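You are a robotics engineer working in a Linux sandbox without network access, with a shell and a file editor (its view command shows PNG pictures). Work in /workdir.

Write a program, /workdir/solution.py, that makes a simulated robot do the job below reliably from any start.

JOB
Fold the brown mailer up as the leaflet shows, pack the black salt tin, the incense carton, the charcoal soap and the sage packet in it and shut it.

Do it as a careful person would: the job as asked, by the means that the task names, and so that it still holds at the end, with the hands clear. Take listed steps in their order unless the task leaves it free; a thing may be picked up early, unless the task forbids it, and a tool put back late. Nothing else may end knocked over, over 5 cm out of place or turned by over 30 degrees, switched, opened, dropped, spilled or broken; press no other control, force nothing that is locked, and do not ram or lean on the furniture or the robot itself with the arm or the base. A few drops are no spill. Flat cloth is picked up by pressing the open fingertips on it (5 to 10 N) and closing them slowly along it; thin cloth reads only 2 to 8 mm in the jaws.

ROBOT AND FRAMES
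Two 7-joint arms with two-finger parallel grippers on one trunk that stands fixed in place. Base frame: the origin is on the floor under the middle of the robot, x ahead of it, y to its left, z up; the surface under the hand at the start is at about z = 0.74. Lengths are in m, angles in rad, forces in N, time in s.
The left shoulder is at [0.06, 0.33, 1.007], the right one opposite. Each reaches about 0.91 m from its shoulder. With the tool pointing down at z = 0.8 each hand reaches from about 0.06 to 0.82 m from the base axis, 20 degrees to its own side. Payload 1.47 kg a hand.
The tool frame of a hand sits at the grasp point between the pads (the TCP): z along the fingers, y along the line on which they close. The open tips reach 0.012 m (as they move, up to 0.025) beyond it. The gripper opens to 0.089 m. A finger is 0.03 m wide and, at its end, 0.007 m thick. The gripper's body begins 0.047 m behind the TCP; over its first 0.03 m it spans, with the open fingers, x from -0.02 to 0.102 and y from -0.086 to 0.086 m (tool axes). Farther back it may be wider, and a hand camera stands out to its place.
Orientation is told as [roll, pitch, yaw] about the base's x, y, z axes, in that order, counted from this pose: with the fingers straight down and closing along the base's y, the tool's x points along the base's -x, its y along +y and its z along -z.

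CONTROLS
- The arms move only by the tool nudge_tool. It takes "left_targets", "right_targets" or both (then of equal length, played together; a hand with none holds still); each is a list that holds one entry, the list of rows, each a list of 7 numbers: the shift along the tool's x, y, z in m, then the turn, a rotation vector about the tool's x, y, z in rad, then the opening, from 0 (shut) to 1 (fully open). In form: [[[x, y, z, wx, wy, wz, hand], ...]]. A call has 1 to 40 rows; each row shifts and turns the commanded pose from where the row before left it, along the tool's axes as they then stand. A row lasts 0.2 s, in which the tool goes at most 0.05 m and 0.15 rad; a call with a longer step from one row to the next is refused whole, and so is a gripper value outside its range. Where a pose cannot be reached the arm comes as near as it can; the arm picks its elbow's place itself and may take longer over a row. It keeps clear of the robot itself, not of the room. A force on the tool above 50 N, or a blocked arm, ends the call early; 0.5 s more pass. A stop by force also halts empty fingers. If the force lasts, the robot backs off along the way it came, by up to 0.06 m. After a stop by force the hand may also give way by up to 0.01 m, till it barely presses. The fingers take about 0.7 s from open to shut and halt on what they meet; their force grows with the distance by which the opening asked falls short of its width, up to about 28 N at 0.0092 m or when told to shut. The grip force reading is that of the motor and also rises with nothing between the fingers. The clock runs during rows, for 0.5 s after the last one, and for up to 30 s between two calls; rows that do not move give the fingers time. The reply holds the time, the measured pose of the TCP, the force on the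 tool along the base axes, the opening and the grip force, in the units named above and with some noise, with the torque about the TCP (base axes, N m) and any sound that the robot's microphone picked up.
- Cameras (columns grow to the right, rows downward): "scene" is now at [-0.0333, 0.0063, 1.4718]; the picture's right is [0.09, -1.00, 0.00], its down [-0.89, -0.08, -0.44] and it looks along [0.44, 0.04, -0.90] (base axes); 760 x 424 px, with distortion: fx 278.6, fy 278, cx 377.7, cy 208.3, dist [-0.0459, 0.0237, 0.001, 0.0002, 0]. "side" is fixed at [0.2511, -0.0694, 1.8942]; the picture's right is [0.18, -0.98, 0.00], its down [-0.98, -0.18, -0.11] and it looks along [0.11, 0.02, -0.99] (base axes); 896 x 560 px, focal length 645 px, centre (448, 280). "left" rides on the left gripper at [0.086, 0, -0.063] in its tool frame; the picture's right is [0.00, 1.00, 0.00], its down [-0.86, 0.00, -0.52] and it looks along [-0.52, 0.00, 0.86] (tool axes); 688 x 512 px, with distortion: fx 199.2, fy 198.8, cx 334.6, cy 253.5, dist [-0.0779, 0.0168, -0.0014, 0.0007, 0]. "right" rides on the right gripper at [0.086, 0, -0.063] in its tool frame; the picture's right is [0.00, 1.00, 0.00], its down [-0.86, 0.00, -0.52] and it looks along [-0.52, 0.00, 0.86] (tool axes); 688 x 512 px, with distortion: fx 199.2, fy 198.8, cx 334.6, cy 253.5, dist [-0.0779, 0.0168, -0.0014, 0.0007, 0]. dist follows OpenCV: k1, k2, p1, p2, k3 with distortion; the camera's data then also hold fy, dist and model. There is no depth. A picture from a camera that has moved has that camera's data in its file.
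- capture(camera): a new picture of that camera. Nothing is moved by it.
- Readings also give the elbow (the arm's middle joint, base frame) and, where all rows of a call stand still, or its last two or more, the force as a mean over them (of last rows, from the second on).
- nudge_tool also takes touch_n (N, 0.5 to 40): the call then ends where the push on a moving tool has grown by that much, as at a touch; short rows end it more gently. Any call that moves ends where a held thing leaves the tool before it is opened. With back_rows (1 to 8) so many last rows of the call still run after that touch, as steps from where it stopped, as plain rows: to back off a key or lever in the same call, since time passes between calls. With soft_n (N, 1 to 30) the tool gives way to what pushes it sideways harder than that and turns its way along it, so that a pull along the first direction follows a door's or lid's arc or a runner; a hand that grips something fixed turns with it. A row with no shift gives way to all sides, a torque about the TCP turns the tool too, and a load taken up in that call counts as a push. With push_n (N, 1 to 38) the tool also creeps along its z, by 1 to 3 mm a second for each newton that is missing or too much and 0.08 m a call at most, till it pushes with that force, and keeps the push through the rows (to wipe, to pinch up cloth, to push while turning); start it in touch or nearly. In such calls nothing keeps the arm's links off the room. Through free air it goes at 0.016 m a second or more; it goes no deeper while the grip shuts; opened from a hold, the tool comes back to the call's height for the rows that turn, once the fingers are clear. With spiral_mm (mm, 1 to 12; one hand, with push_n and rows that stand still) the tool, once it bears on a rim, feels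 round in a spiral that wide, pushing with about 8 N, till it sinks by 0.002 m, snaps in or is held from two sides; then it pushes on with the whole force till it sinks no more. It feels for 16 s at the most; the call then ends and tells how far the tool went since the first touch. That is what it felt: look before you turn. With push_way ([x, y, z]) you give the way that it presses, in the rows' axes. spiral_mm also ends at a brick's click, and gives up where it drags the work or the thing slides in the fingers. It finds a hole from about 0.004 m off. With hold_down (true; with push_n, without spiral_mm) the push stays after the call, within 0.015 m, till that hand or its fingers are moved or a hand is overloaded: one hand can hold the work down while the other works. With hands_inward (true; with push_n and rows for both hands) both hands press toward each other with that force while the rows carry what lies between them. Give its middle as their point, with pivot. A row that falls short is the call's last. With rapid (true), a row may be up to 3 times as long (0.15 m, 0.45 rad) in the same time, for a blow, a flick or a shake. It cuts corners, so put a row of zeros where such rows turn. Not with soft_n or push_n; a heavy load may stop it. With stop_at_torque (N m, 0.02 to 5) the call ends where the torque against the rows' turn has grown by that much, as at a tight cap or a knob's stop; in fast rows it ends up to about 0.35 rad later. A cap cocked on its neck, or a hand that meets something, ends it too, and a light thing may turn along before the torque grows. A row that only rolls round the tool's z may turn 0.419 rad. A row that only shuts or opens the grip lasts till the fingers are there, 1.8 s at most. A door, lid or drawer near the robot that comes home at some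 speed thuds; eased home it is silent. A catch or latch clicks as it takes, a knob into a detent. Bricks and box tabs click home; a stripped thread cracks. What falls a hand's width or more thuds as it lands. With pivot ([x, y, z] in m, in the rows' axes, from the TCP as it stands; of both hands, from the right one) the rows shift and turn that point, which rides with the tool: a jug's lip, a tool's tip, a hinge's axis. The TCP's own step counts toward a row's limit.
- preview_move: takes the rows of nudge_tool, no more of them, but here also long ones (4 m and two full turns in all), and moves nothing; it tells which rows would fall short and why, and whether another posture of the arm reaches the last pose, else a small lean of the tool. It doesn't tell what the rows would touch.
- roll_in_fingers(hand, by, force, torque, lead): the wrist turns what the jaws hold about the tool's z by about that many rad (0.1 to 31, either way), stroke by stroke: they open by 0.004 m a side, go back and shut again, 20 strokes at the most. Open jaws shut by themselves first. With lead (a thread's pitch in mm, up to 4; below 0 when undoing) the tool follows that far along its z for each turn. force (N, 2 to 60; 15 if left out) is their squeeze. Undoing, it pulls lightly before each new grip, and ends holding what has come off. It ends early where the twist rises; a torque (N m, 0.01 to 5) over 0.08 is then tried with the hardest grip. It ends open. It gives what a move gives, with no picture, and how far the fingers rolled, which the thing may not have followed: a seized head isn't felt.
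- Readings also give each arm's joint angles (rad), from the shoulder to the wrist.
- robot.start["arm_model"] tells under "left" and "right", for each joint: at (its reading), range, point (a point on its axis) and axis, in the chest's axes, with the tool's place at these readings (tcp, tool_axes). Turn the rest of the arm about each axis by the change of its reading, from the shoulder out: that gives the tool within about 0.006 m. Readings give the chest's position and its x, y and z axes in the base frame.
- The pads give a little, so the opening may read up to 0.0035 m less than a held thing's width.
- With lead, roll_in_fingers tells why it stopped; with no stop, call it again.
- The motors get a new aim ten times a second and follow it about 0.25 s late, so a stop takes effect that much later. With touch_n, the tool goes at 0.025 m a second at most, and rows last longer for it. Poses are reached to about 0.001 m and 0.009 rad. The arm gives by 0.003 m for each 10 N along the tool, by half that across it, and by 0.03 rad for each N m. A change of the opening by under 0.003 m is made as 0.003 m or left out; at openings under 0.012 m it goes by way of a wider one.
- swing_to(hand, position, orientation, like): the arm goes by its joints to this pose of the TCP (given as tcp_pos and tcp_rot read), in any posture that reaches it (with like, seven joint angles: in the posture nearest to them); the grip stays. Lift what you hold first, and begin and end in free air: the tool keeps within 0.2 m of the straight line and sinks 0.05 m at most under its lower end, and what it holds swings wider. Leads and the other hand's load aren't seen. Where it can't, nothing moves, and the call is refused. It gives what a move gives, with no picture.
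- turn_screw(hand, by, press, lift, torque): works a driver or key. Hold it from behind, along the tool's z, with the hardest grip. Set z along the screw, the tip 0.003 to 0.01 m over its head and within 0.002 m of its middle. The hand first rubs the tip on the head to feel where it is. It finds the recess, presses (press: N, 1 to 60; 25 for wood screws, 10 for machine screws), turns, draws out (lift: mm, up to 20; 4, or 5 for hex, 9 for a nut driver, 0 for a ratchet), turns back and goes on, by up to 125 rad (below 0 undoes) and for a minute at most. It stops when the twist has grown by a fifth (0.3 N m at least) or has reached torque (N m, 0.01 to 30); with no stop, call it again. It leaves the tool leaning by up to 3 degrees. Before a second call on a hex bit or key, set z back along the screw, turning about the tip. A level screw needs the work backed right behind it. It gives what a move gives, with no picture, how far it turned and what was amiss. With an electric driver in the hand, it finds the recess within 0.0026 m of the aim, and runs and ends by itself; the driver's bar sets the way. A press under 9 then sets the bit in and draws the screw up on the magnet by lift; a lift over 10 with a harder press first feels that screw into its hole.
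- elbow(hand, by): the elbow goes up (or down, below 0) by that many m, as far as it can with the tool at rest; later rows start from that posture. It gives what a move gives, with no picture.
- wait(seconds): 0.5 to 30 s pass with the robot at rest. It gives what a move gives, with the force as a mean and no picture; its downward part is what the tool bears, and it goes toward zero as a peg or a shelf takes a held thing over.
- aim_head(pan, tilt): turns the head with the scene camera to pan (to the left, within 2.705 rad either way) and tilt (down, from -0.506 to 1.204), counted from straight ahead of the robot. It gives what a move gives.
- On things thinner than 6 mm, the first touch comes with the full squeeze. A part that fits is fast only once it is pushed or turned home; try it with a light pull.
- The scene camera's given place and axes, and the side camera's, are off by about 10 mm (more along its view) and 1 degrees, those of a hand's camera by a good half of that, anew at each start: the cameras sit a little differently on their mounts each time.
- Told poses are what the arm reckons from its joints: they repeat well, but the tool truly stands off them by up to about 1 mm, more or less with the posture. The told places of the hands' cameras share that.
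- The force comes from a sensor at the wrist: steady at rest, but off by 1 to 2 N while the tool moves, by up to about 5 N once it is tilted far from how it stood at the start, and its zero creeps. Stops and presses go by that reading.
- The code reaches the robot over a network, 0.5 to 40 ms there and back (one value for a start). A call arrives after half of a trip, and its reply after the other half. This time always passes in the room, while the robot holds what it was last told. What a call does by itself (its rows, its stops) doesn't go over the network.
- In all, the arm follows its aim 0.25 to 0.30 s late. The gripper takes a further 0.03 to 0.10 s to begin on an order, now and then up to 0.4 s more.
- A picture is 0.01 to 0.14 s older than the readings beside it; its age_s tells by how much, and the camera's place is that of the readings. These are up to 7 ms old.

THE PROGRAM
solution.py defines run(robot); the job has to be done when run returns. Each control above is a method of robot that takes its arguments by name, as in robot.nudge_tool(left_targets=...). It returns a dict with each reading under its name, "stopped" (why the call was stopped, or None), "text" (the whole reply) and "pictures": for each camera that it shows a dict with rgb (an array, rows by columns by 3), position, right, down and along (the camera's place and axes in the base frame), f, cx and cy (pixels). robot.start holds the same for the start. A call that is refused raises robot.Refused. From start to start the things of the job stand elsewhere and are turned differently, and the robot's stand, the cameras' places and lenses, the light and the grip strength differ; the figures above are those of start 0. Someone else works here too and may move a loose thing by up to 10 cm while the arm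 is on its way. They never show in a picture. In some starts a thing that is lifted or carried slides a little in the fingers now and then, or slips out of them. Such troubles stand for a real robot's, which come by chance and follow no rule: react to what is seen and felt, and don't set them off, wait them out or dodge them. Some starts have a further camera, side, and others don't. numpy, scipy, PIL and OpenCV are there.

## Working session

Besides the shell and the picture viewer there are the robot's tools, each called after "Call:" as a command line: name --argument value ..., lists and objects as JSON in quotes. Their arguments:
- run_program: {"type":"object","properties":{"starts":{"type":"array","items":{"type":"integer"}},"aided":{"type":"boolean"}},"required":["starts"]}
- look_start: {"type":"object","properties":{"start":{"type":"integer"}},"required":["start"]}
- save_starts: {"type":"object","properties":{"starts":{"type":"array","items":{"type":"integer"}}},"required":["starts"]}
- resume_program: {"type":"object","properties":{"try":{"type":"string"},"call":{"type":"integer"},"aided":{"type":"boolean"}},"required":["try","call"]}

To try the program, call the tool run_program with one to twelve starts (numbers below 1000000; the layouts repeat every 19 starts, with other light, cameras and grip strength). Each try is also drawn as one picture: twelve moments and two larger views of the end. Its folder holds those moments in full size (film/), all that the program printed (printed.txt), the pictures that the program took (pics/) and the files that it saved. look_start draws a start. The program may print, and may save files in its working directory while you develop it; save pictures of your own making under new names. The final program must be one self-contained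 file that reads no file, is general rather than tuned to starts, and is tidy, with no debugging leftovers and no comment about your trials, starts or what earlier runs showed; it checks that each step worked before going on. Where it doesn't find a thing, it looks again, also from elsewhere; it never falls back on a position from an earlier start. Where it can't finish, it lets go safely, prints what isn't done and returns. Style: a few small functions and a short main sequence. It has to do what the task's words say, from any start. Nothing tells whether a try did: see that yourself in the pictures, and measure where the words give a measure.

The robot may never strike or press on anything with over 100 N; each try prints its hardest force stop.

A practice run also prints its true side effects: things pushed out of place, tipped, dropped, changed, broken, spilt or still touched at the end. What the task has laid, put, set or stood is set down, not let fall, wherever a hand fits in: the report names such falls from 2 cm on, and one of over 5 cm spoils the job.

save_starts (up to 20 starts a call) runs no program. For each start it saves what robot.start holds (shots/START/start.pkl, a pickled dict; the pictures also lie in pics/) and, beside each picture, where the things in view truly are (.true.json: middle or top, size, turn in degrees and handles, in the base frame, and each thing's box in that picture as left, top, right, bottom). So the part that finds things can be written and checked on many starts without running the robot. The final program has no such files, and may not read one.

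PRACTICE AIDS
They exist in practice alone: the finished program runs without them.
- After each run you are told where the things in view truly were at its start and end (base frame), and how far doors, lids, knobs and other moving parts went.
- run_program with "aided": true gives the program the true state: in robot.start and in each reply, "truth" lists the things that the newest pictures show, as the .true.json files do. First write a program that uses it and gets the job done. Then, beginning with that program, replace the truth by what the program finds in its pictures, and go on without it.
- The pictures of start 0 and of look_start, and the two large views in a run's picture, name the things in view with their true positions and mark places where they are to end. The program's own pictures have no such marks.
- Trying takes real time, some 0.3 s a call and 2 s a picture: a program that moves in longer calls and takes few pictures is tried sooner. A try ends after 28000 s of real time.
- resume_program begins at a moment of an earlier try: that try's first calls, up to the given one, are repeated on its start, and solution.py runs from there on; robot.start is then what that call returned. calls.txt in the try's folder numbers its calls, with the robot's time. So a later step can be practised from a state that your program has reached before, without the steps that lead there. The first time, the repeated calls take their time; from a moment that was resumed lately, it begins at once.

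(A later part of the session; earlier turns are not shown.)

```bash
cd /workdir/dev/f; cat fold.py; cat e.py
```

```text
def hold(b, hand, M, u, v, lean=(0, 0), gap=0., over=.05, yaw=None):
    """Hold the mailer down on the table at a flat spot."""
    def at(z):
        return M.pose((u, v, z), OUT[hand] if yaw is None else yaw, lean, gap)

    b.move(hand, [at(over)])
    b.settle(hand, at(.025))
    b.move(hand, [at(.012)])
    b.hold_down(hand, 35)
    M.look()


def pry_once(b, hand, c, length, top, push, gap=.04):
    """Press a pad on the edge of a flat flap and lift it by friction; True if it held."""
    lean = np.degrees(.0042 / gap)
    b.move(hand, [c.place(length + .01, .04, lean, gap)])
    b.settle(hand, c.place(length + .01, .008, lean, gap))
    b.touch(hand, (0, 0, -.02))
    z = c.tip(b.pose(hand), gap)[1]
    out, r, dz = c.frame.R @ np.r_[c.out, 0], length, 0
    for _ in range(8):
        b.move(hand, [c.place(r, z + dz, lean, gap)] * 3, step=.004)
        force, lifted = b.force(hand), c.tip(b.pose(hand), gap)[1] - z
        if abs(push - force @ out) < .15 * push and lifted < .0004:
            break
        r -= np.clip(push - force @ out, -5, 5) * .0007
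        dz -= lifted if lifted > .0002 else -.0003 * max(0, force[2] - 1)
    for deg in np.linspace(0, top, int(top / 6) + 1)[1:]:
        b.move(hand, [c.arc(r, deg, lean, gap, z + dz)] * 3, step=.004)
        felt = b.force(hand) @ (out * np.cos(np.radians(deg)) + vec(0, 0, np.sin(np.radians(deg))))
        if felt < .25 * push:
            break
        r -= np.clip(push - felt, -2, 2) * .0007
    b.move(hand, [c.arc(r + .001, t, lean, gap, z + dz) for t in np.linspace(deg, deg / 5, 5)] + [c.arc(length + .012, deg / 5, lean, gap, z)], step=.004)
    return felt >= .25 * push


def pry(b, hand, c, length, top, push):
    if not any(pry_once(b, hand, c, length, top, push) for _ in range(4)):
        raise Stuck('a flap would not lift')


def sweep(c, table, first, last, z=.001):
    """Poses along a table of (angle, radius, lean) about a crease."""
    deg, r, lean = np.array(table).T
    return [c.arc(np.interp(t, deg, r), t, np.interp(t, deg, lean), FULL, z) for t in np.linspace(first, last, int(abs(last - first) / 5) + 1)]


def front_wall(b, M):
    b.swing('left', M.pose((-.11, 0, .09), -90, (0, 0), FULL))
    hold(b, 'right', M, .018, -.045, (20, 0))
    pry(b, 'left', Crease(M, (-.0563, -.03), (-1, 0), -90), .0632, 40, 11.5)
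    M.look({'front': 15})
    c = Crease(M, (-.0563, .068), (-1, 0), -90)
    b.move('left', [c.place(.08, .02, 12)])
    b.settle('left', c.place(.075, .004, 12))
    table = [(0, .057, 12), (20, .054, 12), (45, .048, 12), (70, .045, 12), (160, .045, 12)]
    b.move('left', sweep(c, table, 0, 0, .003), step=.005)
    b.move('left', sweep(c, table, 0, 146, .003) + sweep(c, table, 146, 146, .003) * 15 + sweep(c, table, 146, 65, .003), step=.01)
    home(b, 'left', M)
    M.look({'front': 81, 'left front ear': -6, 'right front ear': -6})


def back_wall(b, M):
    b.rise('right', TABLE + .05)
    hold(b, 'right', M, .15, -.005, (-15, 0))
    b.move('left', [M.pose((.27, .13, .08), -90, (0, 0), .04)])
    pry(b, 'left', Crease(M, (.229, .025), (1, 0), -90), .056, 32, 11.5)
    M.angles['tuck'] = 10
    b.rise('right', TABLE + .05)
    b.move('right', [M.pose((.09, -.02, .04), 90, (0, 0), .05), M.pose((.02, -.12, .04), 90, (0, -8), .05)])
    hold(b, 'right', M, 0, -.19, (0, -8), .05, over=.04)
    c = Crease(M, (.0563, 0), (1, 0), -90)
    b.move('left', [c.place(.24, .03, 6)])
    b.settle('left', c.place(.24, .002, 6))
    table = [(0, .2245, 6), (10, .2237, 8), (30, .222, 15), (45, .2205, 22), (60, .216, 24), (80, .203, 15), (110, .199, 5), (180, .199, 5)]
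    b.move('left', sweep(c, table, 0, 0), step=.005)
    b.move('left', sweep(c, table, 0, 149) + sweep(c, table, 149, 149) * 25 + sweep(c, table, 149, 72), step=.02)
    home(b, 'left', M, over=.28)
    M.look({'back': 81, 'lid': 1, 'left back ear': -3, 'right back ear': -3})


def back_ear(b, hand, M):
    """Reach in from the side, under the lid's wing, and draw the ear round with the far finger."""
    s = SIDE[hand]
    way = [M.pose((u, s * v, z), OUT[hand], (back, s * out), .025, s) for u, v, z, back, out in (
        (.07, .2, .1, -12, 35), (.086, .175, .045, -12, 35), (.086, .135, .021, -12, 35), (.056, .135, .021, -12, 35), (.04, .13, .02, -12, 32),
        (.028, .118, .019, -10, 20), (.022, .102, .017, -10, 8), (.021, .088, .016, -10, 0), (.023, .077, .016, -10, -3), (.0305, .069, .016, -10, -3))]
    b.move(hand, way[:1])
    b.settle(hand, way[1])
    b.move(hand, way[2:] + way[-1:] * 12 + way[-2:-6:-1], step=.008)
    b.move(hand, [M.pose((.02, s * .15, .03), OUT[hand], (-10, s * 20), .025, s), M.pose((0, s * .18, .1), OUT[hand], (-5, s * 10), .025, s)])
    home(b, hand, M)
    M.look({hand + ' back ear': 83})


def front_ear(b, hand, M):
    """Push the ear round with shut fingers, low down so that the wall isn't tipped over."""
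    s = SIDE[hand]

    def at(deg, z=.011):
        r, a = np.interp(deg, (-40, 0), (.05, .04)), np.radians(deg)
        return M.pose((r * np.sin(a) - .063, s * (.0898 + r * np.cos(a)), z), s * 25,
                      (np.interp(deg, (30, 70), (-8, 0)), s * np.interp(deg, (0, 45), (0, 12))))

    b.swing(hand, at(-40, .18))
    b.settle(hand, at(-40, .07))
    b.move(hand, [at(t) for t in [*range(-40, 121, 8), *[121] * 12, *range(115, 30, -8)]], step=.012)
    home(b, hand, M)
    M.look({hand + ' front ear': 83})


def side_up(b, hand, M):
    """Raise a side wall, with the other hand on the mailer's floor."""
    s, other = SIDE[hand], OTHER[hand]

    def at(d, z):
        return M.pose((-.025, s * (.0932 + d), z), 180, (np.interp(d, (0, .1), (-8, 0)), s * 12))

    home(b, other, M, -s * 40, over=.17)
    b.move(other, [M.pose((-.01, -s * .05, .17))])
    hold(b, other, M, -.003, -s * .03, over=.1, yaw=0)
    b.swing(hand, M.pose((-.02, s * .26, .17), 180, (0, 0), .04))
    pry(b, hand, Crease(M, (-.012, s * .1564), (0, s), 180), .0693, 55, 6)
    b.move(hand, [at(.16, .03)])
    b.settle(hand, at(.142, .004))
    way = [at(d, z) for d, z in ((.128, .004), (.122, .013), (.114, .024), (.1, .04), (.08, .06), (.055, .08), (.03, .092), (.005, .098), (-.02, .097))]
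    b.move(hand, way + way[-1:] * 10, step=.008)
    b.move(hand, [at(d, z) for d, z in ((.005, .098), (.05, .085), (.12, .06), (.13, .16))], step=.01)
    home(b, hand, M)
    home(b, other, M, over=.17)
    M.look({hand + ' wall': 46, hand + ' rim': 25, hand + ' lining': 0})


def hold_ears(b, hand, M, push=11):
    """Draw the front and back walls upright by the slanted ends of the ears on this side, and keep them so."""
    def at(deg, dz, v=.091):
        a = np.radians(deg)
        return M.pose((0, SIDE[hand] * v, .0665 * np.cos(a) + dz), OUT[hand], (-2, 0), 2 * (.0503 - .0665 * np.sin(a)))

    b.move(hand, [at(18, .1, .07), at(18, .03, .07), at(18, .02)])
    b.settle(hand, at(18, .014))
    b.touch(hand, (0, 0, -.025), 3)
    dz = b.pose(hand)[0][2] - at(18, 0)[0][2]
    for deg in (18, 18, 22, 26, 30, 34, 38, 41):
        dz -= np.clip(push - b.force(hand)[2], -5, 6) * .0004
        b.move(hand, [at(deg, dz)] * 3)
    b.move(hand, [b.here(hand)] * 6, push_n=14, hold_down=True)
    M.look({'front': 88, 'back': 88})


def roll_in(b, hand, M):
    """Draw a side wall's lining over the ears, pinch it down into the box and press till its tabs click."""
    s = SIDE[hand]

    def at(d, z, gap, yaw=0):
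        return M.pose((-.008, s * (.0932 + d), z), s * yaw, (0, 0), gap, -s)

    b.swing(hand, at(.135, .18, .03, 40))
    b.settle(hand, at(.135, .06, .03, 40))
    b.move(hand, [at(.08, .082, .03, 30), at(.04, .102, .035, 15)], step=.01)
    b.clicks = 0
    b.move(hand, [at(d, z, gap) for d, z, gap in (
        (.01, .112, .04), (-.015, .112, .04), (-.03, .104, .045), (-.038, .09, .045), (-.038, .076, .045), (-.036, .062, .044),
        (-.036, .05, .04), (-.036, .037, .039), (-.032, .022, .035), (-.027, .011, .03))], step=.004)
    b.move(hand, [at(.0015 - g, .008 + .15 * g, g) for g in np.arange(.026, .008, -.001)])
    b.move(hand, [at(-.008, .009, .008)] * 4 + [at(-.0115, .009, .016)] + [at(-.0185, .009, .03)] * 4)
    b.rise(hand, TABLE + .11)
    b.settle(hand, at(-.004, .08, 0))
    b.hold_down(hand, 20)
    if not b.clicks:
        raise Stuck(f'the {hand} wall did not lock')
    M.angles.update({name: 90 for name in ('front', 'back', *(f'{hand} {p}' for p in ('wall', 'rim', 'lining', 'front ear', 'back ear')))})


def fold_up(b, M):
    for hand in HANDS:
        home(b, hand, M)
    front_wall(b, M)
    back_wall(b, M)
    back_ear(b, 'left', M)
    front_ear(b, 'left', M)
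    home(b, 'right', M)
    hold(b, 'left', M, 0, .19, (0, 8), .05, over=.04)
    back_ear(b, 'right', M)
    front_ear(b, 'right', M)
    home(b, 'left', M)
    for hand in HANDS:
        side_up(b, hand, M)
    hold_ears(b, 'right', M)
    roll_in(b, 'left', M)
    home(b, 'right', M, over=.17)
    M.look()
    roll_in(b, 'right', M)
    for hand in HANDS:
        home(b, hand, M, over=.17)
    M.look()
def roll_in(b, hand, M):
    s = SIDE[hand]

    def at(d, z, gap, yaw=0):
        return M.pose((-.008, s * (.0932 + d), z), s * yaw, (0, 0), gap, -s)

    b.swing(hand, at(.135, .18, .03, 40))
    b.settle(hand, at(.135, .06, .03, 40))
    b.move(hand, [at(.08, .075, .03, 30), at(.04, .095, .03, 15)], step=.01)
    b.clicks = 0
    for d, z in ((.008, .097), (-.009, .093), (-.018, .083), (-.018, .057), (-.024, .043), (-.027, .022), (-.027, .013)):
        b.move(hand, [at(d, z, .03)], step=.004); ang(b, '%s %s %s' % (d, z, M.R.T @ b.force(hand)), (hand,))
    b.move(hand, [at(.0015 - g, .013, g) for g in np.arange(.03, .013, -.002)]); ang(b, b.now[hand + '_opening'], (hand,))
    b.move(hand, [at(-.0049, .013, .003)] * 5); ang(b, '%s %s %s' % (b.now[hand + '_opening'], b.now[hand + '_gripper_force'], M.R.T @ b.force(hand)), (hand,))
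    b.move(hand, [at(-.0049, .004, .003)], step=.001); ang(b, '%s %s %s' % (b.now[hand + '_opening'], b.now[hand + '_gripper_force'], M.R.T @ b.force(hand)), (hand,))
    b.move(hand, [at(-.0185, .009, .03)] * 4); ang(b, 'open', (hand,))
    b.rise(hand, TABLE + .11)
    b.settle(hand, at(-.004, .08, 0)); ang(b, 'up', (hand,))
    b.hold_down(hand, 20); ang(b, b.clicks, (hand,))
    if not b.clicks:
        raise Stuck(f'the {hand} wall did not lock')
    M.angles.update({name: 90 for name in ('front', 'back', *(f'{hand} {p}' for p in ('wall', 'rim', 'lining', 'front ear', 'back ear')))})


def run(robot):
    b, M, room = resume(robot)
    roll_in(b, 'left', M)
    home(b, 'right', M, over=.17)
    M.look()
    roll_in(b, 'right', M)
    for hand in HANDS:
        home(b, hand, M, over=.17)
    M.look()
```

```bash
cd /workdir/dev/f; cat see.py room.py
```

```text
TABLE = .74         # height of the table top
BOARD = .003        # thickness of the mailer's board


def mirrored(half):
    return half + [(u, -v) for u, v in half[::-1]]


# The blank, laid flat: for each panel the one it hangs on, a point and the direction of that crease, and its outline.
PANELS = {
    'floor': (None, None, None, mirrored([(-.0563, .0932), (.0563, .0932)])),
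    'front': ('floor', (-.0563, 0), (0, 1), mirrored([(-.111, .003), (-.1195, .01), (-.1195, .0898), (-.0563, .0898)])),
    'back': ('floor', (.0563, 0), (0, -1), mirrored([(.0563, .0898), (.1195, .0898)])),
    'lid': ('back', (.1195, 0), (0, -1), mirrored([(.1195, .082), (.229, .082)])),
    'tuck': ('lid', (.229, 0), (0, -1), mirrored([(.229, .077), (.269, .077), (.28, .072), (.2855, .061)]))}
for side, s in SIDE.items():
    for name, parent, outline in (
            ('wall', 'floor', [(-.058, .0932), (-.058, .1564), (.058, .1564), (.058, .0932)]),
            ('rim', side + ' wall', [(-.054, .1564), (-.054, .1631), (.054, .1631), (.054, .1564)]),
            ('lining', side + ' rim', [(-.054, .1631), (-.0505, .225), (.0505, .225), (.054, .1631)]),
            ('front ear', 'front', [(-.1163, .0898), (-.1163, .12), (-.1, .1423), (-.06, .1423), (-.06, .0898)]),
            ('back ear', 'back', [(.06, .0898), (.06, .1423), (.1, .1423), (.1163, .12), (.1163, .0898)]),
            ('wing', 'lid', [(.1215, .082), (.127, .101), (.137, .114), (.153, .127), (.169, .136), (.204, .136), (.2215, .082)])):
        PANELS[f'{side} {name}'] = (parent, (0, s * outline[0][1]), (s, 0), [(u, s * v) for u, v in outline[::s]])


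def along(outline, step):
    """Points along a clockwise outline, and the outward direction at each."""
    points, outward = [], []
    for a, b in zip(np.array(outline), np.roll(outline, -1, 0)):
        n = int(max(1, np.linalg.norm(b - a) / step))
        points += [(*(a + (b - a) * (i + .5) / n), 0) for i in range(n)]
        outward += [vec(a[1] - b[1], b[0] - a[0], 0) / np.linalg.norm(b - a)] * n
    return np.array(points), np.array(outward)


EDGES = {name: along(panel[3], .005) for name, panel in PANELS.items()}


def panels(place, angles):
    """Axes and origin of each panel, with the floor at place (x, y, yaw) and the creases folded by these angles."""
    out = {'floor': (rot('z', place[2]), vec(*place[:2], TABLE + BOARD / 2))}
    for name, (parent, point, axis, _) in list(PANELS.items())[1:]:
        (R, t), Q, point = out[parent], turned(np.radians(angles.get(name, 0)) * vec(*axis, 0)), vec(*point, 0)
        out[name] = R @ Q, t + R @ (point - Q @ point)
    return out


def edges(place, angles):
    """Points on all panels' edges, with the outward direction and the panel's normal at each."""
    parts = [(EDGES[n][0] @ R.T + t, EDGES[n][1] @ R.T, np.tile(R[:, 2], (len(EDGES[n][0]), 1))) for n, (R, t) in panels(place, angles).items()]
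    return [np.vstack(p) for p in zip(*parts)]


class View:
    """A picture from a hand's camera. Its mounting error (shift and turn) is shared by all its views."""

    def __init__(self, picture, mount):
        self.mount, self.position = mount, np.array(picture['position'])
        self.axes = np.array([picture[k] for k in ('right', 'down', 'along')])
        self.focal, self.centre = vec(picture['f'], picture.get('fy', picture['f'])), vec(picture['cx'], picture['cy'])
        self.dist = picture.get('dist', [0] * 5)
        self.rgb = cv2.GaussianBlur(picture['rgb'].astype(np.float32), (0, 0), .6)
        red, _, blue = cv2.split(self.rgb)
        self.brown, self.shade = (red - blue) / (red + blue + 40), np.log(self.rgb + 20)
        table = self.sample(self.shade, self.project(np.mgrid[.3:.7:20j, -.5:.5:50j, TABLE:1].T.reshape(1, -1, 3)))[0]
        table = table[table[:, 1] > 4.5]
        if len(table):
            self.shade -= np.median(table[np.argsort(table[:, 0] - table[:, 2])[:len(table) // 2 + 1]], 0)

    def project(self, points):
        X = ((points - self.position) @ self.axes.T - self.mount[:3]) @ turned(self.mount[3:])
        x, y = (X[..., i] / np.maximum(X[..., 2], .01) for i in (0, 1))
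        (k1, k2, p1, p2, k3), r = self.dist, x * x + y * y
        bent = np.stack([x * k + 2 * p1 * x * y + p2 * (r + 2 * x * x), y * k + p1 * (r + 2 * y * y) + 2 * p2 * x * y], -1)
        return np.clip(bent * self.focal + self.centre, -2000, 2000)

    def sample(self, image, pixels):
        """The image's values at these pixels; NaN beyond its border."""
        grid = pixels.reshape(-1, pixels.shape[-2], 2).astype(np.float32)
        out = cv2.remap(image, grid, None, cv2.INTER_LINEAR, borderValue=[np.nan] * 4)
        return out.reshape(pixels.shape[:-1] + image.shape[2:])

    def across(self, points, outward, normal):
        """Pixels of edge points, and the outward direction across the edge in the picture."""
        at = self.project(points)
        run = self.project(points + np.cross(normal, outward) * 1e-4) - at
        way = run[..., ::-1] * (1, -1) / (np.linalg.norm(run, axis=-1, keepdims=True) + 1e-12)
        return at, way * np.sign(((self.project(points + outward * 1e-4) - at) * way).sum(-1, keepdims=True))

    def outline(self, place, angles, span):
        """Match the mailer's outline with the brown in the picture: which edge points, on which face, lie where."""
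        points, outward, normal = edges(place, angles)
        at, way = self.across(points, outward, normal)
        face = np.sign(((self.project(points + normal * 1e-4) - at) * way).sum(1, keepdims=True)) * BOARD / 2
        cover = np.zeros_like(self.brown)
        for part in np.split(at, np.cumsum([len(e[0]) for e in EDGES.values()])[:-1]):
            cv2.fillConvexPoly(cover, cv2.convexHull(np.round(part * 16).astype(np.int32)), 1, shift=4)
        at, steps = self.project(points + normal * face), np.arange(-span - 1.5, span + 1.6, .5)
        line = at[:, None] + way[:, None] * steps[:, None]
        brown = self.sample(self.brown, line)
        fall = np.nan_to_num(brown[:, :-4] - brown[:, 4:])
        best = fall[:, 1:-1].argmax(1) + 1
        a, b, c = (fall[np.arange(len(at)), best + i] for i in (-1, 0, 1))
        offset = steps[best + 2] + .25 * (c - a) / np.maximum(2 * b - a - c, 1e-6)
        good = (b > .06) & (b >= np.maximum(a, c)) & (self.sample(cover, line)[:, steps >= 2].max(1) == 0)
        return good, face[good], (at + way * offset[:, None])[good], way[good]


def fit_mailer(views, place, angles, loose=(), mounts=(), spans=(10, 5, 3, 2)):
    """Bring the model's outline onto the pictures; frees the place, the loose angles and the given camera mounts."""
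    angles, count = dict(angles), len(loose)
    first = np.r_[place, [angles.get(n, 0) for n in loose], np.ravel(mounts)]
    scale = np.r_[.01, .01, 5, [5] * count, [.006, .006, .006, .012, .012, .012] * len(mounts)]

    def misses(x, matches):
        state = first + x * scale
        angles.update(zip(loose, state[3:]))
        for mount, value in zip(mounts, state[3 + count:].reshape(-1, 6)):
            mount[:] = value
        points, _, normal = edges(state[:3], angles)
        return np.concatenate([((v.project(points[good] + normal[good] * face) - at) * way).sum(1)
                               for v, (good, face, at, way) in zip(views, matches)] + [x * .3])

    x = np.zeros(len(first))
    for span in spans:
        matches = [v.outline((first + x * scale)[:3], angles, span) for v in views]
        x = least_squares(misses, x, args=(matches,), loss='cauchy', f_scale=span / 4, max_nfev=8).x
        miss = misses(x, matches)[:-len(x)]
    return (first + x * scale)[:3], angles, miss, matches


def search_mailer(views, angles, place, spread):
    """Rough place of the mailer within this spread (x, y, yaw): where brown lies inside its edges and none outside."""
    points, outward, _ = (part[::7] for part in edges((0, 0, 0), angles))
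    for step in (vec(.02, .02, 8), vec(.005, .005, 2)):
        xs, ys, yaws = (np.arange(c - h, c + h + d / 2, d) for c, h, d in zip(place, spread, step))
        shifts, best = np.stack(np.meshgrid(xs, ys, [0]), -1).reshape(-1, 1, 3), -np.inf
        probes = np.vstack([points - outward * step[0] * .8, points + outward * step[0] * .8])
        for yaw in yaws:
            brown = np.array([v.sample(v.brown, v.project(probes @ rot('z', yaw).T + shifts)) for v in views])
            score = np.nan_to_num(np.clip(brown / .1 - 1, 0, 1), nan=.5).sum(0) @ np.repeat([1, -.6], len(points))
            if score.max() > best:
                best, place = score.max(), vec(*shifts[score.argmax(), 0, :2], yaw)
        spread = step
    return place


def block(long, wide):
    return mirrored([(-long / 2, wide / 2), (long / 2, wide / 2)])


def placed(points, place):
    return np.array(points)[..., :2] @ rot('z', place[2])[:2, :2].T + place[:2]


class Map:
    """What the views show of a level patch, seen from straight above: its edges and its colour."""

    def __init__(self, views, centre, half, z, cell):
        axes = [np.arange(c - h, c + h, cell) for c, h in zip(centre, half)]
        self.cell, self.grid = cell, np.stack(np.meshgrid(*axes, [z], indexing='ij'), -1)[:, :, 0]
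        shades = np.array([view.sample(view.shade, view.project(self.grid)) for view in views])
        slope = (np.gradient(shades, axis=1) + 1j * np.gradient(shades, axis=2)) * (1 / cell)
        edges = (slope ** 2).sum(-1) * (1 / ((np.abs(slope) ** 2).sum(-1) + 30 ** 2))
        self.edges = np.nansum(edges, 0) / np.maximum(np.isfinite(edges).sum(0), 1)
        self.colour = np.ma.median(np.ma.masked_invalid(shades), 0).filled(0)

    def like(self, colour):
        """How near each spot comes to this colour, from 0 to 1; brightness counts less, as things may glare."""
        off = cv2.GaussianBlur(self.colour, (0, 0), .005 / self.cell) - colour
        light = off.mean(-1)
        return 1 / (1 + ((off - light[..., None]) ** 2).sum(-1) / .12 ** 2 + (light / .4) ** 2)

    def match(self, outline, yaws, tint=None, allowed=1):
        """Score and place (x, y, yaw) at which an outline fits best the edges and, if given, a map of its tint."""
        def total(image, kernel):
            return cv2.filter2D(image.astype(np.float32), -1, kernel.astype(np.float32), borderType=cv2.BORDER_CONSTANT)

        size, best = int(np.linalg.norm(outline, axis=1).max() / self.cell) + 3, (-1, None)
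        for yaw in yaws:
            area = np.zeros((2 * size + 1,) * 2, np.float32)
            corners = placed(outline, vec(0, 0, yaw)) / self.cell + size
            cv2.fillPoly(area, [np.round(corners[:, ::-1] * 16).astype(np.int32)], 1, shift=4)
            du, dv = np.gradient(cv2.GaussianBlur(area, (0, 0), .7))
            rim = (du + 1j * dv) ** 2 / (du ** 2 + dv ** 2).sum()
            score = (total(self.edges.real, rim.real) + total(self.edges.imag, rim.imag)) * allowed
            if tint is not None:
                score *= total(tint, area / area.sum())
            if score.max() > best[0]:
                best = score.max(), vec(*self.grid.reshape(-1, 3)[score.argmax(), :2], yaw)
        return best


class Good:
    """One of the things to be packed: its shape and colour, how it is held and where it goes."""

    def __init__(self, name, outline, colour, width, spot, ahead, lean):
        self.name, self.outline, self.colour, self.width = name, outline, colour, width
        self.spot, self.ahead, self.lean = spot, ahead, lean
        self.round, self.place = len(outline) > 4, None


HIGH = .019         # height of all four things
DISC = [(.0245 * np.cos(a), -.0245 * np.sin(a)) for a in np.arange(24) * np.pi / 12]
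DESK, STAND = (.58, 1.23), (.193, .42)      # sizes of the table and of the leaflet's foot


def goods():
    """In the order of packing. The jaws close along each outline's second axis; colours are relative to the table's."""
    return [Good('incense carton', block(.066, .036), (-.12, -.39, -.1), .036, (.016, .031), .012, -8),
            Good('charcoal soap', block(.06, .038), (.12, .12, .09), .038, (.018, -.031), .012, -9),
            Good('sage packet', block(.03, .072), (-.09, 0, -.21), .072, (-.031, 0), 0, 0),
            Good('black salt tin', DISC, (-.58, -.65, -.77), .049, (.016, 0), 0, -15)]


def apart(points, others):
    """Distance from each point to the nearest of the others, seen from above."""
    return cKDTree(np.reshape(others, (-1, np.shape(others)[-1]))[:, :2]).query(np.array(points)[..., :2])[0]


BODY = vec(*[(x, s * y, z) for s in (1, -1) for x, y, z in (        # corners of a hand and its camera, in tool axes
    (.105, .022, -.056), (.018, .086, -.045), (-.018, .086, -.045), (.037, .05, -.077), (-.058, .02, -.077), (-.04, .05, -.077))])
BLANK = edges((0, 0, 0), {})[0][::3]
BESIDE = np.mgrid[-.05:.131:.02, -.32:.321:.02].T.reshape(-1, 2)    # where the hands work low down beside the mailer


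class Room:
    """The table, the walls round it, the leaflet's stand and the things to be packed."""

    def __init__(self, views, blank):
        self.goods = goods()
        top = Map(views, (.5, 0), (.45, .85), TABLE, .005)
        self.desk = top.match(block(*DESK), [0])[1]
        self.front = self.desk[0] - DESK[0] / 2
        warm = np.clip((top.colour[..., 0] - top.colour[..., 2]) / .1, 0, 1) * (apart(top.grid, placed(BLANK, blank)) > .055)
        on_desk = (np.abs(top.grid[..., :2] - self.desk[:2]) < np.subtract(DESK, STAND) / 2 + .02).all(-1)
        self.stand = top.match(block(*STAND), range(-30, 31, 2), warm, on_desk)[1] - (.01, -.007, 0)

    def free(self, points):
        """How far points keep from the walls and the leaflet, which leans back."""
        h = points[..., 2] - TABLE if points.shape[-1] > 2 else 0
        u, v = np.moveaxis((points[..., :2] - self.stand[:2]) @ rot('z', self.stand[2])[:2, :2], -1, 0)
        leaflet = np.maximum(np.maximum(.5 * h - u - STAND[0] / 2, np.abs(v) - STAND[1] / 2), h - .28)
        return np.minimum(leaflet, np.minimum(self.front + DESK[0] - points[..., 0], DESK[1] / 2 - np.abs(points[..., 1] - self.desk[1])))

    def find(self, good, views, centre=None, half=.15, z=TABLE + HIGH):
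        """Look for a thing's top on the whole table or round a spot; its place, or None."""
        centre, half = (self.desk, np.divide(DESK, 2)) if centre is None else (centre, (half, half))
        top = Map(views, centre, half, z, .0025)
        score, place = top.match(good.outline, [0] if good.round else range(0, 180, 10), top.like(good.colour) ** 2, self.free(top.grid) > .02)
        if score < .1:
            return None
        top = Map(views, place, (.06, .06), z, .0007)
        return top.match(good.outline, [0] if good.round else place[2] + np.arange(-8, 9, 2), None, apart(top.grid, [place]) < .008)[1]


def arm_length(hand, points):
    return np.hypot(points[..., 0] - .06, points[..., 1] - SIDE[hand] * .33)


def work_place(room):
    """Where the mailer is best folded: square to the robot, in easy reach, with room for the hands all round."""
    def fault(place):
        sides = room.free(placed([(u, v) for u in (-.05, .09) for v in np.arange(-.3, .41, .05)], place)).min()
        return (max(0, .02 - sides) + max(0, .035 - room.free(placed(BLANK, place)).min())
                + max(0, arm_length('left', placed((.3, .025), place)) - .71) + .02 * np.hypot(2 * (place[0] - .4), place[1] - .04))

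    return min((vec(room.front + x, y, 0) for x in np.arange(.14, .205, .01) for y in np.arange(.04, .2, .01)), key=fault)


def slide_path(room, start, end):
    """Places through which the flat blank can slide, bowed aside as far as the leaflet and the walls demand."""
    end = end + (0, 0, 360 * np.round((start[2] - end[2]) / 360))
    t = np.linspace(0, 1, 25)[:, None]
    bow = np.minimum(1, 4 * np.minimum(t, 1 - t))

    def fault(path):
        points = np.array([placed(BLANK[::2], p) for p in path])
        free, over = room.free(points).min(1), room.front - points[..., 0].min(1)
        return (np.maximum(0, min(.02, free[0]) - free).sum() + np.maximum(0, over - max(.05, over[0])).sum() * .3
                + .02 * np.linalg.norm(np.diff(path[:, :2], axis=0), axis=1).sum())

    return min((start + (end - start) * t + bow * (x, y, 0) for x in np.arange(-4, 4) * .025 for y in np.arange(-2, 7) * .025), key=fault)


PRESS = [(-.09, .05), (-.09, -.05), (.175, 0), (.255, 0), (0, .195), (0, -.195), (0, .125), (0, -.125)]


def stroke(room, path):
    """Two spots on the blank for the left and the right hand, and how much of the path they can take it along."""
    def usable(hand, spot):
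        at = np.array([placed(spot, p) for p in path])
        p, R, _ = Frame((0, 0, 0)).pose((0, 0, 0), OUT[hand])
        body = (p + BODY * (1, .6, 1) @ R.T) + np.pad(at, ((0, 0), (0, 1)))[:, None]
        return ((at[:, 0] > room.front + .03) & (room.free(body).min(1) > .025) & (np.abs(arm_length(hand, at) - .47) < .21)
                & (SIDE[hand] * at[:, 1] > -.12)), at

    options = []
    for a, c in permutations(PRESS, 2):
        (left, p), (right, q) = usable('left', a), usable('right', c)
        span = np.linalg.norm(p[0] - q[0])
        good = left & right & (p[:, 1] - q[:, 1] > .16) & (np.abs(path[:, 2] - path[0, 2]) < 50) & (span > .24)
        options.append((np.cumprod(good).sum(), span, a, c))
    count, _, a, c = max(options)
    return {'left': a, 'right': c}, path[:count]


def parking(room, good, busy):
    """The nearest free spot for a thing that lies in the way, and the hand that reaches both."""
    spots = np.mgrid[room.front + .05:.7:.01, -.55:.55:.01].T.reshape(-1, 2)
    others, options = [g.place for g in room.goods if g is not good], []
    for hand in HANDS:
        lacks = [.08 - apart(spots, busy), .11 - apart(spots, others), .125 - room.free(spots), np.abs(arm_length(hand, spots) - .46) - .17,
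                 -.05 - SIDE[hand] * spots[:, 1], -.05 - SIDE[hand] * good.place[1], arm_length(hand, good.place) - .68]
        fault = sum(np.maximum(0, lack) for lack in lacks) + .02 * apart(spots, [good.place])
        options.append((fault.min(), hand, spots[fault.argmin()]))
    return min(options)[1:]
```

```bash
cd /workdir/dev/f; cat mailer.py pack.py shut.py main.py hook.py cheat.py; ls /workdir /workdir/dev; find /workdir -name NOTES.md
```

```text
class Mailer(Frame):
    """The mailer as last seen: its origin is under the middle of its floor, u points to the lid, v to the left."""

    def __init__(self, b, place):
        super().__init__(place)
        self.b, self.angles = b, {}

    def look(self, expected=()):
        """Take a picture with each hand and bring the place and the folded creases up to date."""
        self.angles.update(expected)
        views = [self.b.view(h) for h in HANDS]
        self.place, self.angles, _, _ = fit_mailer(views, self.place, self.angles, list(self.angles))


def survey(b):
    """Pictures of the whole table from both hands, each turned four ways."""
    views = []
    for hand in HANDS:
        b.rise(hand, TABLE + .38)
    for x, y, z, yaw in ((.36, .22, .39, 15), (.38, .25, .36, 90), (.36, .22, .29, 180), (.34, .18, .27, 270)):
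        for hand in HANDS:
            b.swing(hand, Frame((0, 0, 0)).pose((x, SIDE[hand] * y, z), SIDE[hand] * yaw, (0, 0), FULL))
        views += [b.view(h) for h in HANDS]
    return views


def calibrate(b, views):
    """Find the flat blank, and from its known shape how the cameras sit on the hands."""
    place = search_mailer(views[:2], {}, vec(.45, 0, 0), vec(.24, .4, 176))
    return fit_mailer(views, place, {}, mounts=list(b.mount.values()), spans=(12, 8, 4, 2, 2))[0]


def home(b, hand, M, yaw=None, over=.12):
    """Take a hand up and out to its own side, open it and set its posture afresh."""
    b.rise(hand, TABLE + over)
    p, R, gap = M.pose((-.03, SIDE[hand] * .26, .2), OUT[hand] if yaw is None else yaw, (0, 0), FULL)
    if abs(b.now[hand + '_joint angles'][6]) > 2:
        b.move(hand, [b.here(hand, (0, 0, max(0, p[2] - b.aim[hand][0][2])), gap)])
    else:
        Q = b.aim[hand][1]
        b.move(hand, [(p, turned(np.cross(Q[:, 2], R[:, 2])) @ Q, gap)])
    b.swing(hand, (p, R, gap))


def slide(b, spots, path, force=9):
    """Press on the blank with both hands and take it along a path."""
    def poses(places, z):
        return {h: [Frame((*placed(spots[h], p), 0)).pose((0, 0, z[h]), OUT[h]) for p in places] for h in HANDS}

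    b.go(**poses(path[:1], dict.fromkeys(HANDS, .17)))
    for hand in HANDS:
        b.swing(hand, b.here(hand))
    b.go(**poses(path[:1], dict.fromkeys(HANDS, .02)))
    b.go(**poses(path[:1], dict.fromkeys(HANDS, -.005)), touch_n=3)
    z = {h: Frame(path[0]).tip(b.pose(h), 0)[2] for h in HANDS}
    for _ in range(3):
        z = {h: z[h] - (force - b.force(h)[2]) * .0004 for h in HANDS}
        b.go(**poses(path[[0] * 3], z))
    b.go(**poses(path, z), step=.01)
    b.go(**poses(path[-1:], dict.fromkeys(HANDS, .17)))


def make_room(b, M, room):
    """Slide the blank to where it can be folded, and first put aside what lies in the way."""
    work = Frame(work_place(room))
    for _ in range(14):
        for hand in HANDS:
            home(b, hand, work)
        M.place = search_mailer([b.view(h) for h in HANDS], {}, M.place, vec(.1, .1, 32))
        M.look()
        off = np.hypot(*(M.place - work.place)[:2]) > .01 or abs((M.place[2] + 180) % 360 - 180) > 3
        path = slide_path(room, M.place, work.place) if off else M.place[None]
        busy = np.vstack([placed(BLANK, p) for p in path] + [placed(BESIDE, path[-1])])
        in_the_way = [g for g in room.goods if apart(g.place, busy) < .06]
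        if in_the_way:
            park(b, room, in_the_way[0], busy)
        elif off:
            spots, path = stroke(room, path)
            if len(path) < 2:
                break
            slide(b, spots, path)
            M.place = path[-1]
        else:
            return
    raise Stuck('there is no room to fold the mailer')


GRIP = .011         # height of the fingertips over the foot of a thing that they hold


def grip_pose(good, place, z, gap):
    return Frame(place).pose((-good.ahead, 0, z), 0, (good.lean, 0), gap)


def best_grip(b, room, good, hand, spots=()):
    """The thing's place with the yaw at which the hand is freest, there and at any further spots."""
    others = [placed(along(g.outline, .01)[0], g.place) for g in room.goods if g is not good and g.place is not None] or [(0, 0)]

    def fault(yaw):
        total = .005 * abs((SIDE[hand] * yaw + 140) % 360 - 180) / 180
        for spot in (good.place, *spots):
            p, R, gap = grip_pose(good, (*spot[:2], yaw), GRIP, min(good.width + .03, FULL))
            tips = p + vec(*[(x, y, .02) for x in (-.015, 0, .015) for y in (-gap / 2 - .006, gap / 2 + .006)]) @ R.T
            total += (max(0, .025 - room.free(np.vstack([tips, p + BODY @ R.T])).min()) + max(0, .015 - apart(tips, np.vstack(others)).min())
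                      + b.arm[hand].solve(p, R)[1])
        return total

    return vec(*good.place[:2], min(good.place[2] + np.arange(0, 360, 20 if good.round else 180), key=fault))


def pick(b, room, good, hand, spots=()):
    """Look at a thing from close by, grip it and lift it a little; returns the place of the grip."""
    wide = min(good.width + .03, FULL)
    for _ in range(5):
        place = best_grip(b, room, good, hand, spots)
        b.rise(hand, TABLE + .21)
        b.swing(hand, grip_pose(good, place, .2, FULL))
        b.move(hand, [grip_pose(good, place, .09, FULL)])
        seen = room.find(good, [b.view(hand)], place)
        if seen is None:
            raise Stuck(f'the {good.name} is not to be seen')
        good.place = seen
        turn = 0 if good.round else (seen[2] - place[2] + 90) % 180 - 90
        if np.hypot(*(seen - place)[:2]) > .015 or abs(turn) > 12:
            continue
        place = vec(*seen[:2], place[2] + turn)
        b.move(hand, [grip_pose(good, place, .035, wide)])
        if b.move(hand, [grip_pose(good, place, GRIP, wide)], touch_n=6):
            continue
        b.move(hand, [grip_pose(good, place, GRIP, gap) for gap in [good.width + .004] + [good.width - .003] * 5])
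        b.move(hand, [grip_pose(good, place, .04, good.width - .003)], step=.015)
        return place
    raise Stuck(f'the {good.name} could not be picked up')


def set_down(b, good, hand, place, floor=0.):
    """Lower a held thing till it stands, let go and rise."""
    b.move(hand, [grip_pose(good, place, floor + GRIP + .01, b.gap[hand])], step=.02)
    b.move(hand, [grip_pose(good, place, floor + GRIP - .001, b.gap[hand])], step=.002, touch_n=4)
    b.move(hand, [b.here(hand, gap=good.width + .005)] * 4)
    b.move(hand, [grip_pose(good, place, z, good.width + .005) for z in (.035, .09)], step=.01)


def park(b, room, good, busy):
    hand, spot = parking(room, good, busy)
    place = vec(*spot, pick(b, room, good, hand, [spot])[2])
    b.move(hand, [grip_pose(good, place, .04, b.gap[hand])], step=.02)
    set_down(b, good, hand, place)
    good.place = place


def spread(b, hand, M):
    """Push the carton and the soap apart by opening the fingers between them, to make room for the tin."""
    def at(z, gap):
        return M.pose((.016, 0, z), 0, (-14, 0), gap)

    b.move(hand, [at(.05, 0)] * 4)
    b.move(hand, [at(.013, g) for g in (0, *np.arange(.004, .063, .004), .062, .062, .062, .055)] + [at(.09, .05)], step=.01)


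def pack(b, M, room, good):
    hand = 'left' if good.place[1] > M.place[1] else 'right'
    s = SIDE[hand]
    pick(b, room, good, hand)
    gap = b.gap[hand]
    b.move(hand, [b.here(hand, (0, 0, .09))], step=.02)
    b.swing(hand, M.pose((-.04, s * .24, .13), s * 30, (good.lean, 0), gap))
    place = vec(*placed(good.spot, M.place), M.place[2])
    b.move(hand, [M.pose((-.025, s * .08, .1), 0, (good.lean, 0), gap), grip_pose(good, place, .09, gap)], step=.03)
    M.look()
    set_down(b, good, hand, vec(*placed(good.spot, M.place), M.place[2]), BOARD)
    good.place = None
    if 'soap' in good.name:
        spread(b, hand, M)
    b.move(hand, [M.pose((-.03, 0, .13), 0, (-8, 0), b.gap[hand])])
    b.move(hand, [b.here(hand, gap=FULL)] * 2)
    M.look()
    home(b, hand, M, s * 40)


def hold_wall(b, hand, M):
    def at(z):
        return M.pose((-.03, SIDE[hand] * .09, z), SIDE[hand] * 5, (-8, 0))

    home(b, hand, M, SIDE[hand] * 40)
    b.move(hand, [at(.12)])
    b.settle(hand, at(.08))
    b.hold_down(hand, 35)
    M.look()


def fold_wing(b, hand, M):
    """Push a wing of the upright lid round, a little farther each time, till it stays square to the lid."""
    s, name = SIDE[hand], hand + ' wing'

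    def at(deg, z=.122):
        a, r = np.radians(deg), np.interp(deg, (0, 60), (.045, .042))
        give = np.interp(deg, (-30, 0, 30, 90, 150), (0, .008, .008, 0, -.007))
        return M.pose((.0563 - give - r * np.sin(a), s * (.082 + r * np.cos(a)), z), OUT[hand], (np.interp(deg, (20, 130), (0, -18)), s * 45))

    hold_wall(b, OTHER[hand], M)
    b.swing(hand, at(-40, .22))
    b.settle(hand, at(-40))
    b.move(hand, [at(t) for t in np.arange(-40, 45, 8)], step=.012)
    for last in (126, 132, 138, 144):
        if b.move(hand, [at(t) for t in [*np.linspace(45, last, 14), *[last] * 12, *np.linspace(last, 45, 10)]], step=.012, touch_n=16):
            raise Stuck(f'the {name} is caught')
        M.look({name: last - 45})
        if M.angles[name] > 85:
            break
    b.move(hand, [at(45, .2)])
    for hand in HANDS:
        home(b, hand, M)
    M.look()


def tuck_pose(M, lid, tuck, press=.002):
    """The pose that holds the lid and its tuck flap at these angles: on the flap's edge at first, then on its face."""
    def on_flap(down, out):
        a, c = np.radians(lid), np.radians(lid + tuck)
        return vec(.0563 - .1095 * np.sin(a) - down * np.sin(c) + out * np.cos(c), .0647 + .1095 * np.cos(a) + down * np.cos(c) + out * np.sin(c))

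    lean = np.interp(lid + tuck, (100, 150), (0, -10))
    if lid + tuck <= 90:
        u, z = on_flap(.056, .0015) + (.0017, -press)
    else:
        u, z = on_flap(.04, .0015 - press) + .0143 * vec(-np.cos(np.radians(lean)), np.sin(np.radians(lean)))
    return M.pose((u, 0, z), 0, (lean, 0), .03)


def back_stop(b, M):
    """Set the left fingertips behind the box, so that it can't be pushed away."""
    def at(u, v, z):
        return M.pose((u, v, z), 175, (30, 22))

    b.swing('left', at(.09, .22, .15))
    b.move('left', [at(.095, .17, .05)])
    b.settle('left', at(.09, 0, .035))
    b.move('left', [at(.071, 0, .035)], step=.01)
    return [at(.09, 0, .035), at(.095, .17, .05), at(.09, .22, .15)]


def shut(b, M):
    """Fold the tuck flap, ease the lid's crease, lead the flap in behind the front wall and press the lid home."""
    way_out = back_stop(b, M)
    M.look()
    b.swing('right', M.pose((-.03, -.2, .27), -20, (0, 0), .03))
    b.settle('right', tuck_pose(M, 1, 10, -.02))
    b.move('right', [tuck_pose(M, 1, 10, -.005)])
    b.touch('right', (0, 0, -.012), 4)
    way = [(1, 10), (3, 75), (50, 80), (69, 82), (53, 86), (54, 104), (59, 106), (64, 110), (68, 109)]
    for p, q in zip(way, way[1:]):
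        if b.move('right', [tuck_pose(M, *x) for x in np.linspace(p, q, 10)], step=.008, touch_n=25):
            raise Stuck('the lid is caught')
    b.move('right', [b.here('right', M.R @ vec(-.01, 0, .002))], step=.003)
    M.look({'lid': 66, 'tuck': 105})
    if M.angles['lid'] < 58:
        raise Stuck('the tuck flap did not go in')
    b.move('right', [M.pose((-.085, 0, .14), 0, (-10, 0), .03), M.pose((-.03, 0, .14), 0, (0, 0), .03)])
    b.move('right', [M.pose((-.035, 0, z), 0, (0, 0), .03) for z in (.1, .061)], touch_n=12)
    b.move('left', way_out)
    for hand in HANDS:
        home(b, hand, M, over=.17)
    M.look({'lid': 90, 'tuck': 90})


def run(robot):
    b = Hands(robot)
    views = survey(b)
    M = Mailer(b, calibrate(b, views))
    room = Room(views, M.place)
    for hand in HANDS:
        b.arm[hand].wide = DESK[1] / 2 + SIDE[hand] * room.desk[1] - .125
    for good in room.goods:
        good.place = room.find(good, views)
    make_room(b, M, room)
    M.place = calibrate(b, survey(b))
    fold_up(b, M)
    for good in room.goods:
        pack(b, M, room, good)
    for hand in HANDS:
        fold_wing(b, hand, M)
    shut(b, M)

import json, time, pickle, sys
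np.set_printoptions(suppress=True, precision=3, linewidth=200)
_log = open('log.txt', 'w'); _shots = open('shots.pk', 'wb'); _calls = open('calls.pk', 'wb')
def print(*a):
    _log.write(' '.join(str(x) for x in a) + '\n'); _log.flush()
TH, STATE = {}, {'n': 0, 'shots': 0, 'step': ''}
def _who():
    f, out = sys._getframe(2), []
    while f and f.f_code.co_name != 'run':
        if f.f_code.co_name[0] not in '_<' and f.f_code.co_name not in ('go', 'move', 'view', 'look', 'call'): out.append(f.f_code.co_name)
        f = f.f_back
    return '/'.join(out[::-1][-3:])
def _name(n): return {'front wall': 'front', 'back wall': 'back', 'tuck flap': 'tuck'}.get(n, n).replace('outer wall', 'wall').replace('wall top', 'rim').replace('inner wall', 'lining').replace('lid wing', 'wing')
class Loud:
    def __init__(self, robot): self.robot, self.start = robot, robot.start
    def __getattr__(self, name):
        def call(**k):
            STATE['n'] += 1
            r = getattr(self.robot, name)(**k)
            if name == 'capture':
                p = dict(r['pictures'][k['camera']]); rgb = p.pop('rgb'); T = {t['name']: t for t in r.get('truth') or []}; TH.update(T); STATE.setdefault('fresh', {}).update(T)
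                pickle.dump(dict(tag=_who(), hand=k['camera'], pic=p, png=cv2.imencode('.png', rgb)[1], truth=r.get('truth'), n=STATE['n'], now=STATE.get('now'),
                                 mount=STATE['b'].mount.get(k['camera'], np.zeros(6)).copy()), _shots); _shots.flush(); STATE['shots'] += 1
            elif 'chest axes' in r['text']:
                STATE['now'] = {k: v for k, v in r.items() if k.startswith(('left', 'right', 'time'))}
                pickle.dump(dict(n=STATE['n'], who=_who(), call=name, args=k, **STATE['now']), _calls); _calls.flush()
                for e in r['text'].split('chest axes')[1].split('\n')[1:]:
                    if not e.startswith(('head pan', 'stops so')) and 'changed by as much' not in e and not ('touch_n' in k and 'touch' in e and 'touch' in _who()) and 'push_n' not in k or 'click' in e:
                        print('  #%d %s: %s' % (STATE['n'], _who(), e[:150]))
            return r
        return call
_init = Hands.__init__
def _hands(self, robot):
    STATE['b'] = self; _init(self, Loud(robot))
Hands.__init__ = _hands
_go = Hands.go
def _loud_go(self, *a, **k):
    r = _go(self, *a, **k)
    if r and 'limit' in self.now['stopped']: raise RuntimeError(self.now['stopped'])
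    for h in HANDS:
        if k.get(h) and 'rise' not in _who() and 'settle' not in _who():
            e = 1000 * (self.pose(h)[0] - self.aim[h][0])
            if np.abs(e).max() > 6 and np.abs(self.force(h)).max() < 3: print('  SHORT', STATE['n'], _who(), h, self.pose(h)[0], np.round(e, 1), self.now[h + '_joint angles'])
    return r
Hands.go = _loud_go
def true_state(T):
    A = {_name(n[13:]): t['now'] for n, t in T.items() if 'now' in t}; m = T.get('brown mailer')
    return m and vec(*m['centre'][:2], (m['yaw'] + 270) % 360 - 180), A
def _short(n): return ''.join(w[0] for w in n.split()) if ' ' in n and n.split()[1] != 'wing' else n[0] + 'g' if ' ' in n else n
CHEAT = False
_look = Mailer.look
def _loud_look(self, *a, **k):
    STATE['fresh'] = {}; before = (self.place.copy(), dict(self.angles)); r = _look(self, *a, **k); n = STATE['n']
    if CHEAT and TH:
        for cam in ('side', 'scene'):
            if cam in self.b.robot.start['pictures'] or cam == 'scene' and 'brown mailer' not in STATE['fresh']:
                self.b.robot.capture(camera=cam); break
    p, A = true_state(STATE['fresh'])
    pickle.dump(dict(look=n, who=_who(), before=before, args=a, place=self.place.copy(), angles=dict(self.angles), true=(p, A), mount={h: m.copy() for h, m in self.b.mount.items()},
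        wide={h: self.b.arm[h].wide for h in HANDS}, room='room' in STATE and (STATE['room'].desk, STATE['room'].stand, [g.place for g in STATE['room'].goods])), _calls); _calls.flush()
    e = None if p is None else (self.place - p + (0, 0, 180)) % (1e9, 1e9, 360) - (0, 0, 180) if 0 else np.r_[(self.place - p)[:2] * 1e3, (self.place[2] - p[2] + 180) % 360 - 180]
    changed = [k for k in sorted(A) if abs(A[k] - before[1].get(k, 0)) > 3 or abs(A[k] - self.angles.get(k, 0)) > 4]
    print(n, _who(), self.place if e is None else 'e' + str(np.round(e, 1)), ' '.join('%s=%.0f/%.0f' % (_short(k), A[k], self.angles.get(k, 0)) for k in changed))
    if CHEAT:
        if e is not None and (np.abs(e[:2]).max() > 2.5 or abs(e[2]) > 1.3): self.place = p; print('    cheat')
        self.angles.update({k: v for k, v in A.items() if k in self.angles or abs(v) > 2})
    return r
Mailer.look = _loud_look
_find = Room.find
def _loud_find(self, good, *a, **k):
    r = _find(self, good, *a, **k); t = TH.get(good.name)
    if t and r is not None:
        print(STATE['n'], 'find', good.name, 'e', np.round(np.r_[(r[:2] - t['centre'][:2]) * 1e3, 0 if good.round else (r[2] - t['yaw'] + (0 if 'sage' in good.name else 90)) % 180 - 90], 1))
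    else: print(STATE['n'], 'find', good.name, r)
    return r
Room.find = _loud_find
def _noted(name):
    f = globals()[name]
    def _w(*a, **k):
        r = f(*a, **k); b = STATE['b']
        if name == 'calibrate': p = true_state(TH)[0]; print(STATE['n'], 'calibrate', r, p is not None and np.round((r - p) * (1e3, 1e3, 1), 1), [np.round(m * (1e3, 1e3, 1e3, 57, 57, 57), 1) for m in b.mount.values()])
        if name == 'pick': print(STATE['n'], 'pick', a[2].name, a[3], r, b.now[a[3] + '_opening'], b.now[a[3] + '_gripper_force'])
        if name == 'slide': print(STATE['n'], 'slide', a[1], a[2][0], a[2][-1])
        if name == 'pry_once' and not r: print(STATE['n'], 'pry slipped')
        if name == 'work_place': print('work', r, 'desk', a[0].desk, 'stand', a[0].stand)
        return r
    globals()[name] = _w
for _n in ('calibrate', 'pick', 'slide', 'pry_once', 'work_place'): _noted(_n)
OLD = {}
def ang(b, tag='', cams=('side',)):
    STATE['fresh'] = {}
    for c in cams:
        b.robot.capture(camera=c if c in b.robot.start['pictures'] or c in HANDS else 'scene')
    p, A = true_state(STATE['fresh'])
    for w, e in (('back', 1), ('front', -1)):
        for s in HANDS:
            t = STATE['fresh'].get('brown mailer %s %s ear' % (s, w))
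            if t and w not in A and abs(t['axis'][2]) > .01:
                a = np.array(t['axis']) * np.sign(t['axis'][2]); A[w] = np.degrees(np.arctan2(a[2], a[0] * e))
    print(STATE['n'], tag, '' if p is None or np.abs((p - OLD.get(0, 0)) / (1, 1, 1000)).max() < .0015 else OLD.update({0: p}) or p, ' '.join('%s=%.1f' % (_short(k), A[k]) for k in sorted(A) if abs(A[k] - OLD.get(k, 0)) > .5)); OLD.update(A)
    return p, A
def resume(robot):
    b = Hands(robot); S = RESUME; STATE['n'] = S['n']
    for h in HANDS: b.mount[h][:] = S['mount'][h]; b.arm[h].wide = S['wide'][h]
    M = Mailer(b, S['place']); M.angles = dict(S['angles']); room = None
    if S.get('room'):
        room = Room.__new__(Room); room.desk, room.stand = map(np.array, S['room'][:2]); room.front = room.desk[0] - DESK[0] / 2; room.goods = goods(); STATE['room'] = room
        for g, p in zip(room.goods, S['room'][2]): g.place = None if p is None else np.array(p)
    return b, M, room
_rinit = Room.__init__
def _room(self, *a): STATE['room'] = self; _rinit(self, *a)
Room.__init__ = _room
CHEAT = True
/workdir:
NOTES.md
__pycache__
dev
pics
runs
shots
solution.py
start0
tmp

/workdir/dev:
box.py
calls.py
core.py
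data.py
dbg.py
dry.sh
e1.py
e10.py
e11.py
e12.py
e13.py
e14.py
e15.py
e16.py
e17.py
e18.py
e19.py
e2.py
e20.py
e21.py
e22.py
e23.py
e24.py
e3.py
e4.py
e5.py
e6.py
e7.py
e8.py
e9.py
f
fake.py
fold.py
frame.py
jl.py
keep
kin.py
l.sh
last.sh
lib0.py
log.sh
mk.sh
mkf.sh
mont.py
pack.py
py
res.py
room.py
see.py
sh.py
shut.py
simik.py
vis.py
/workdir/NOTES.md
```

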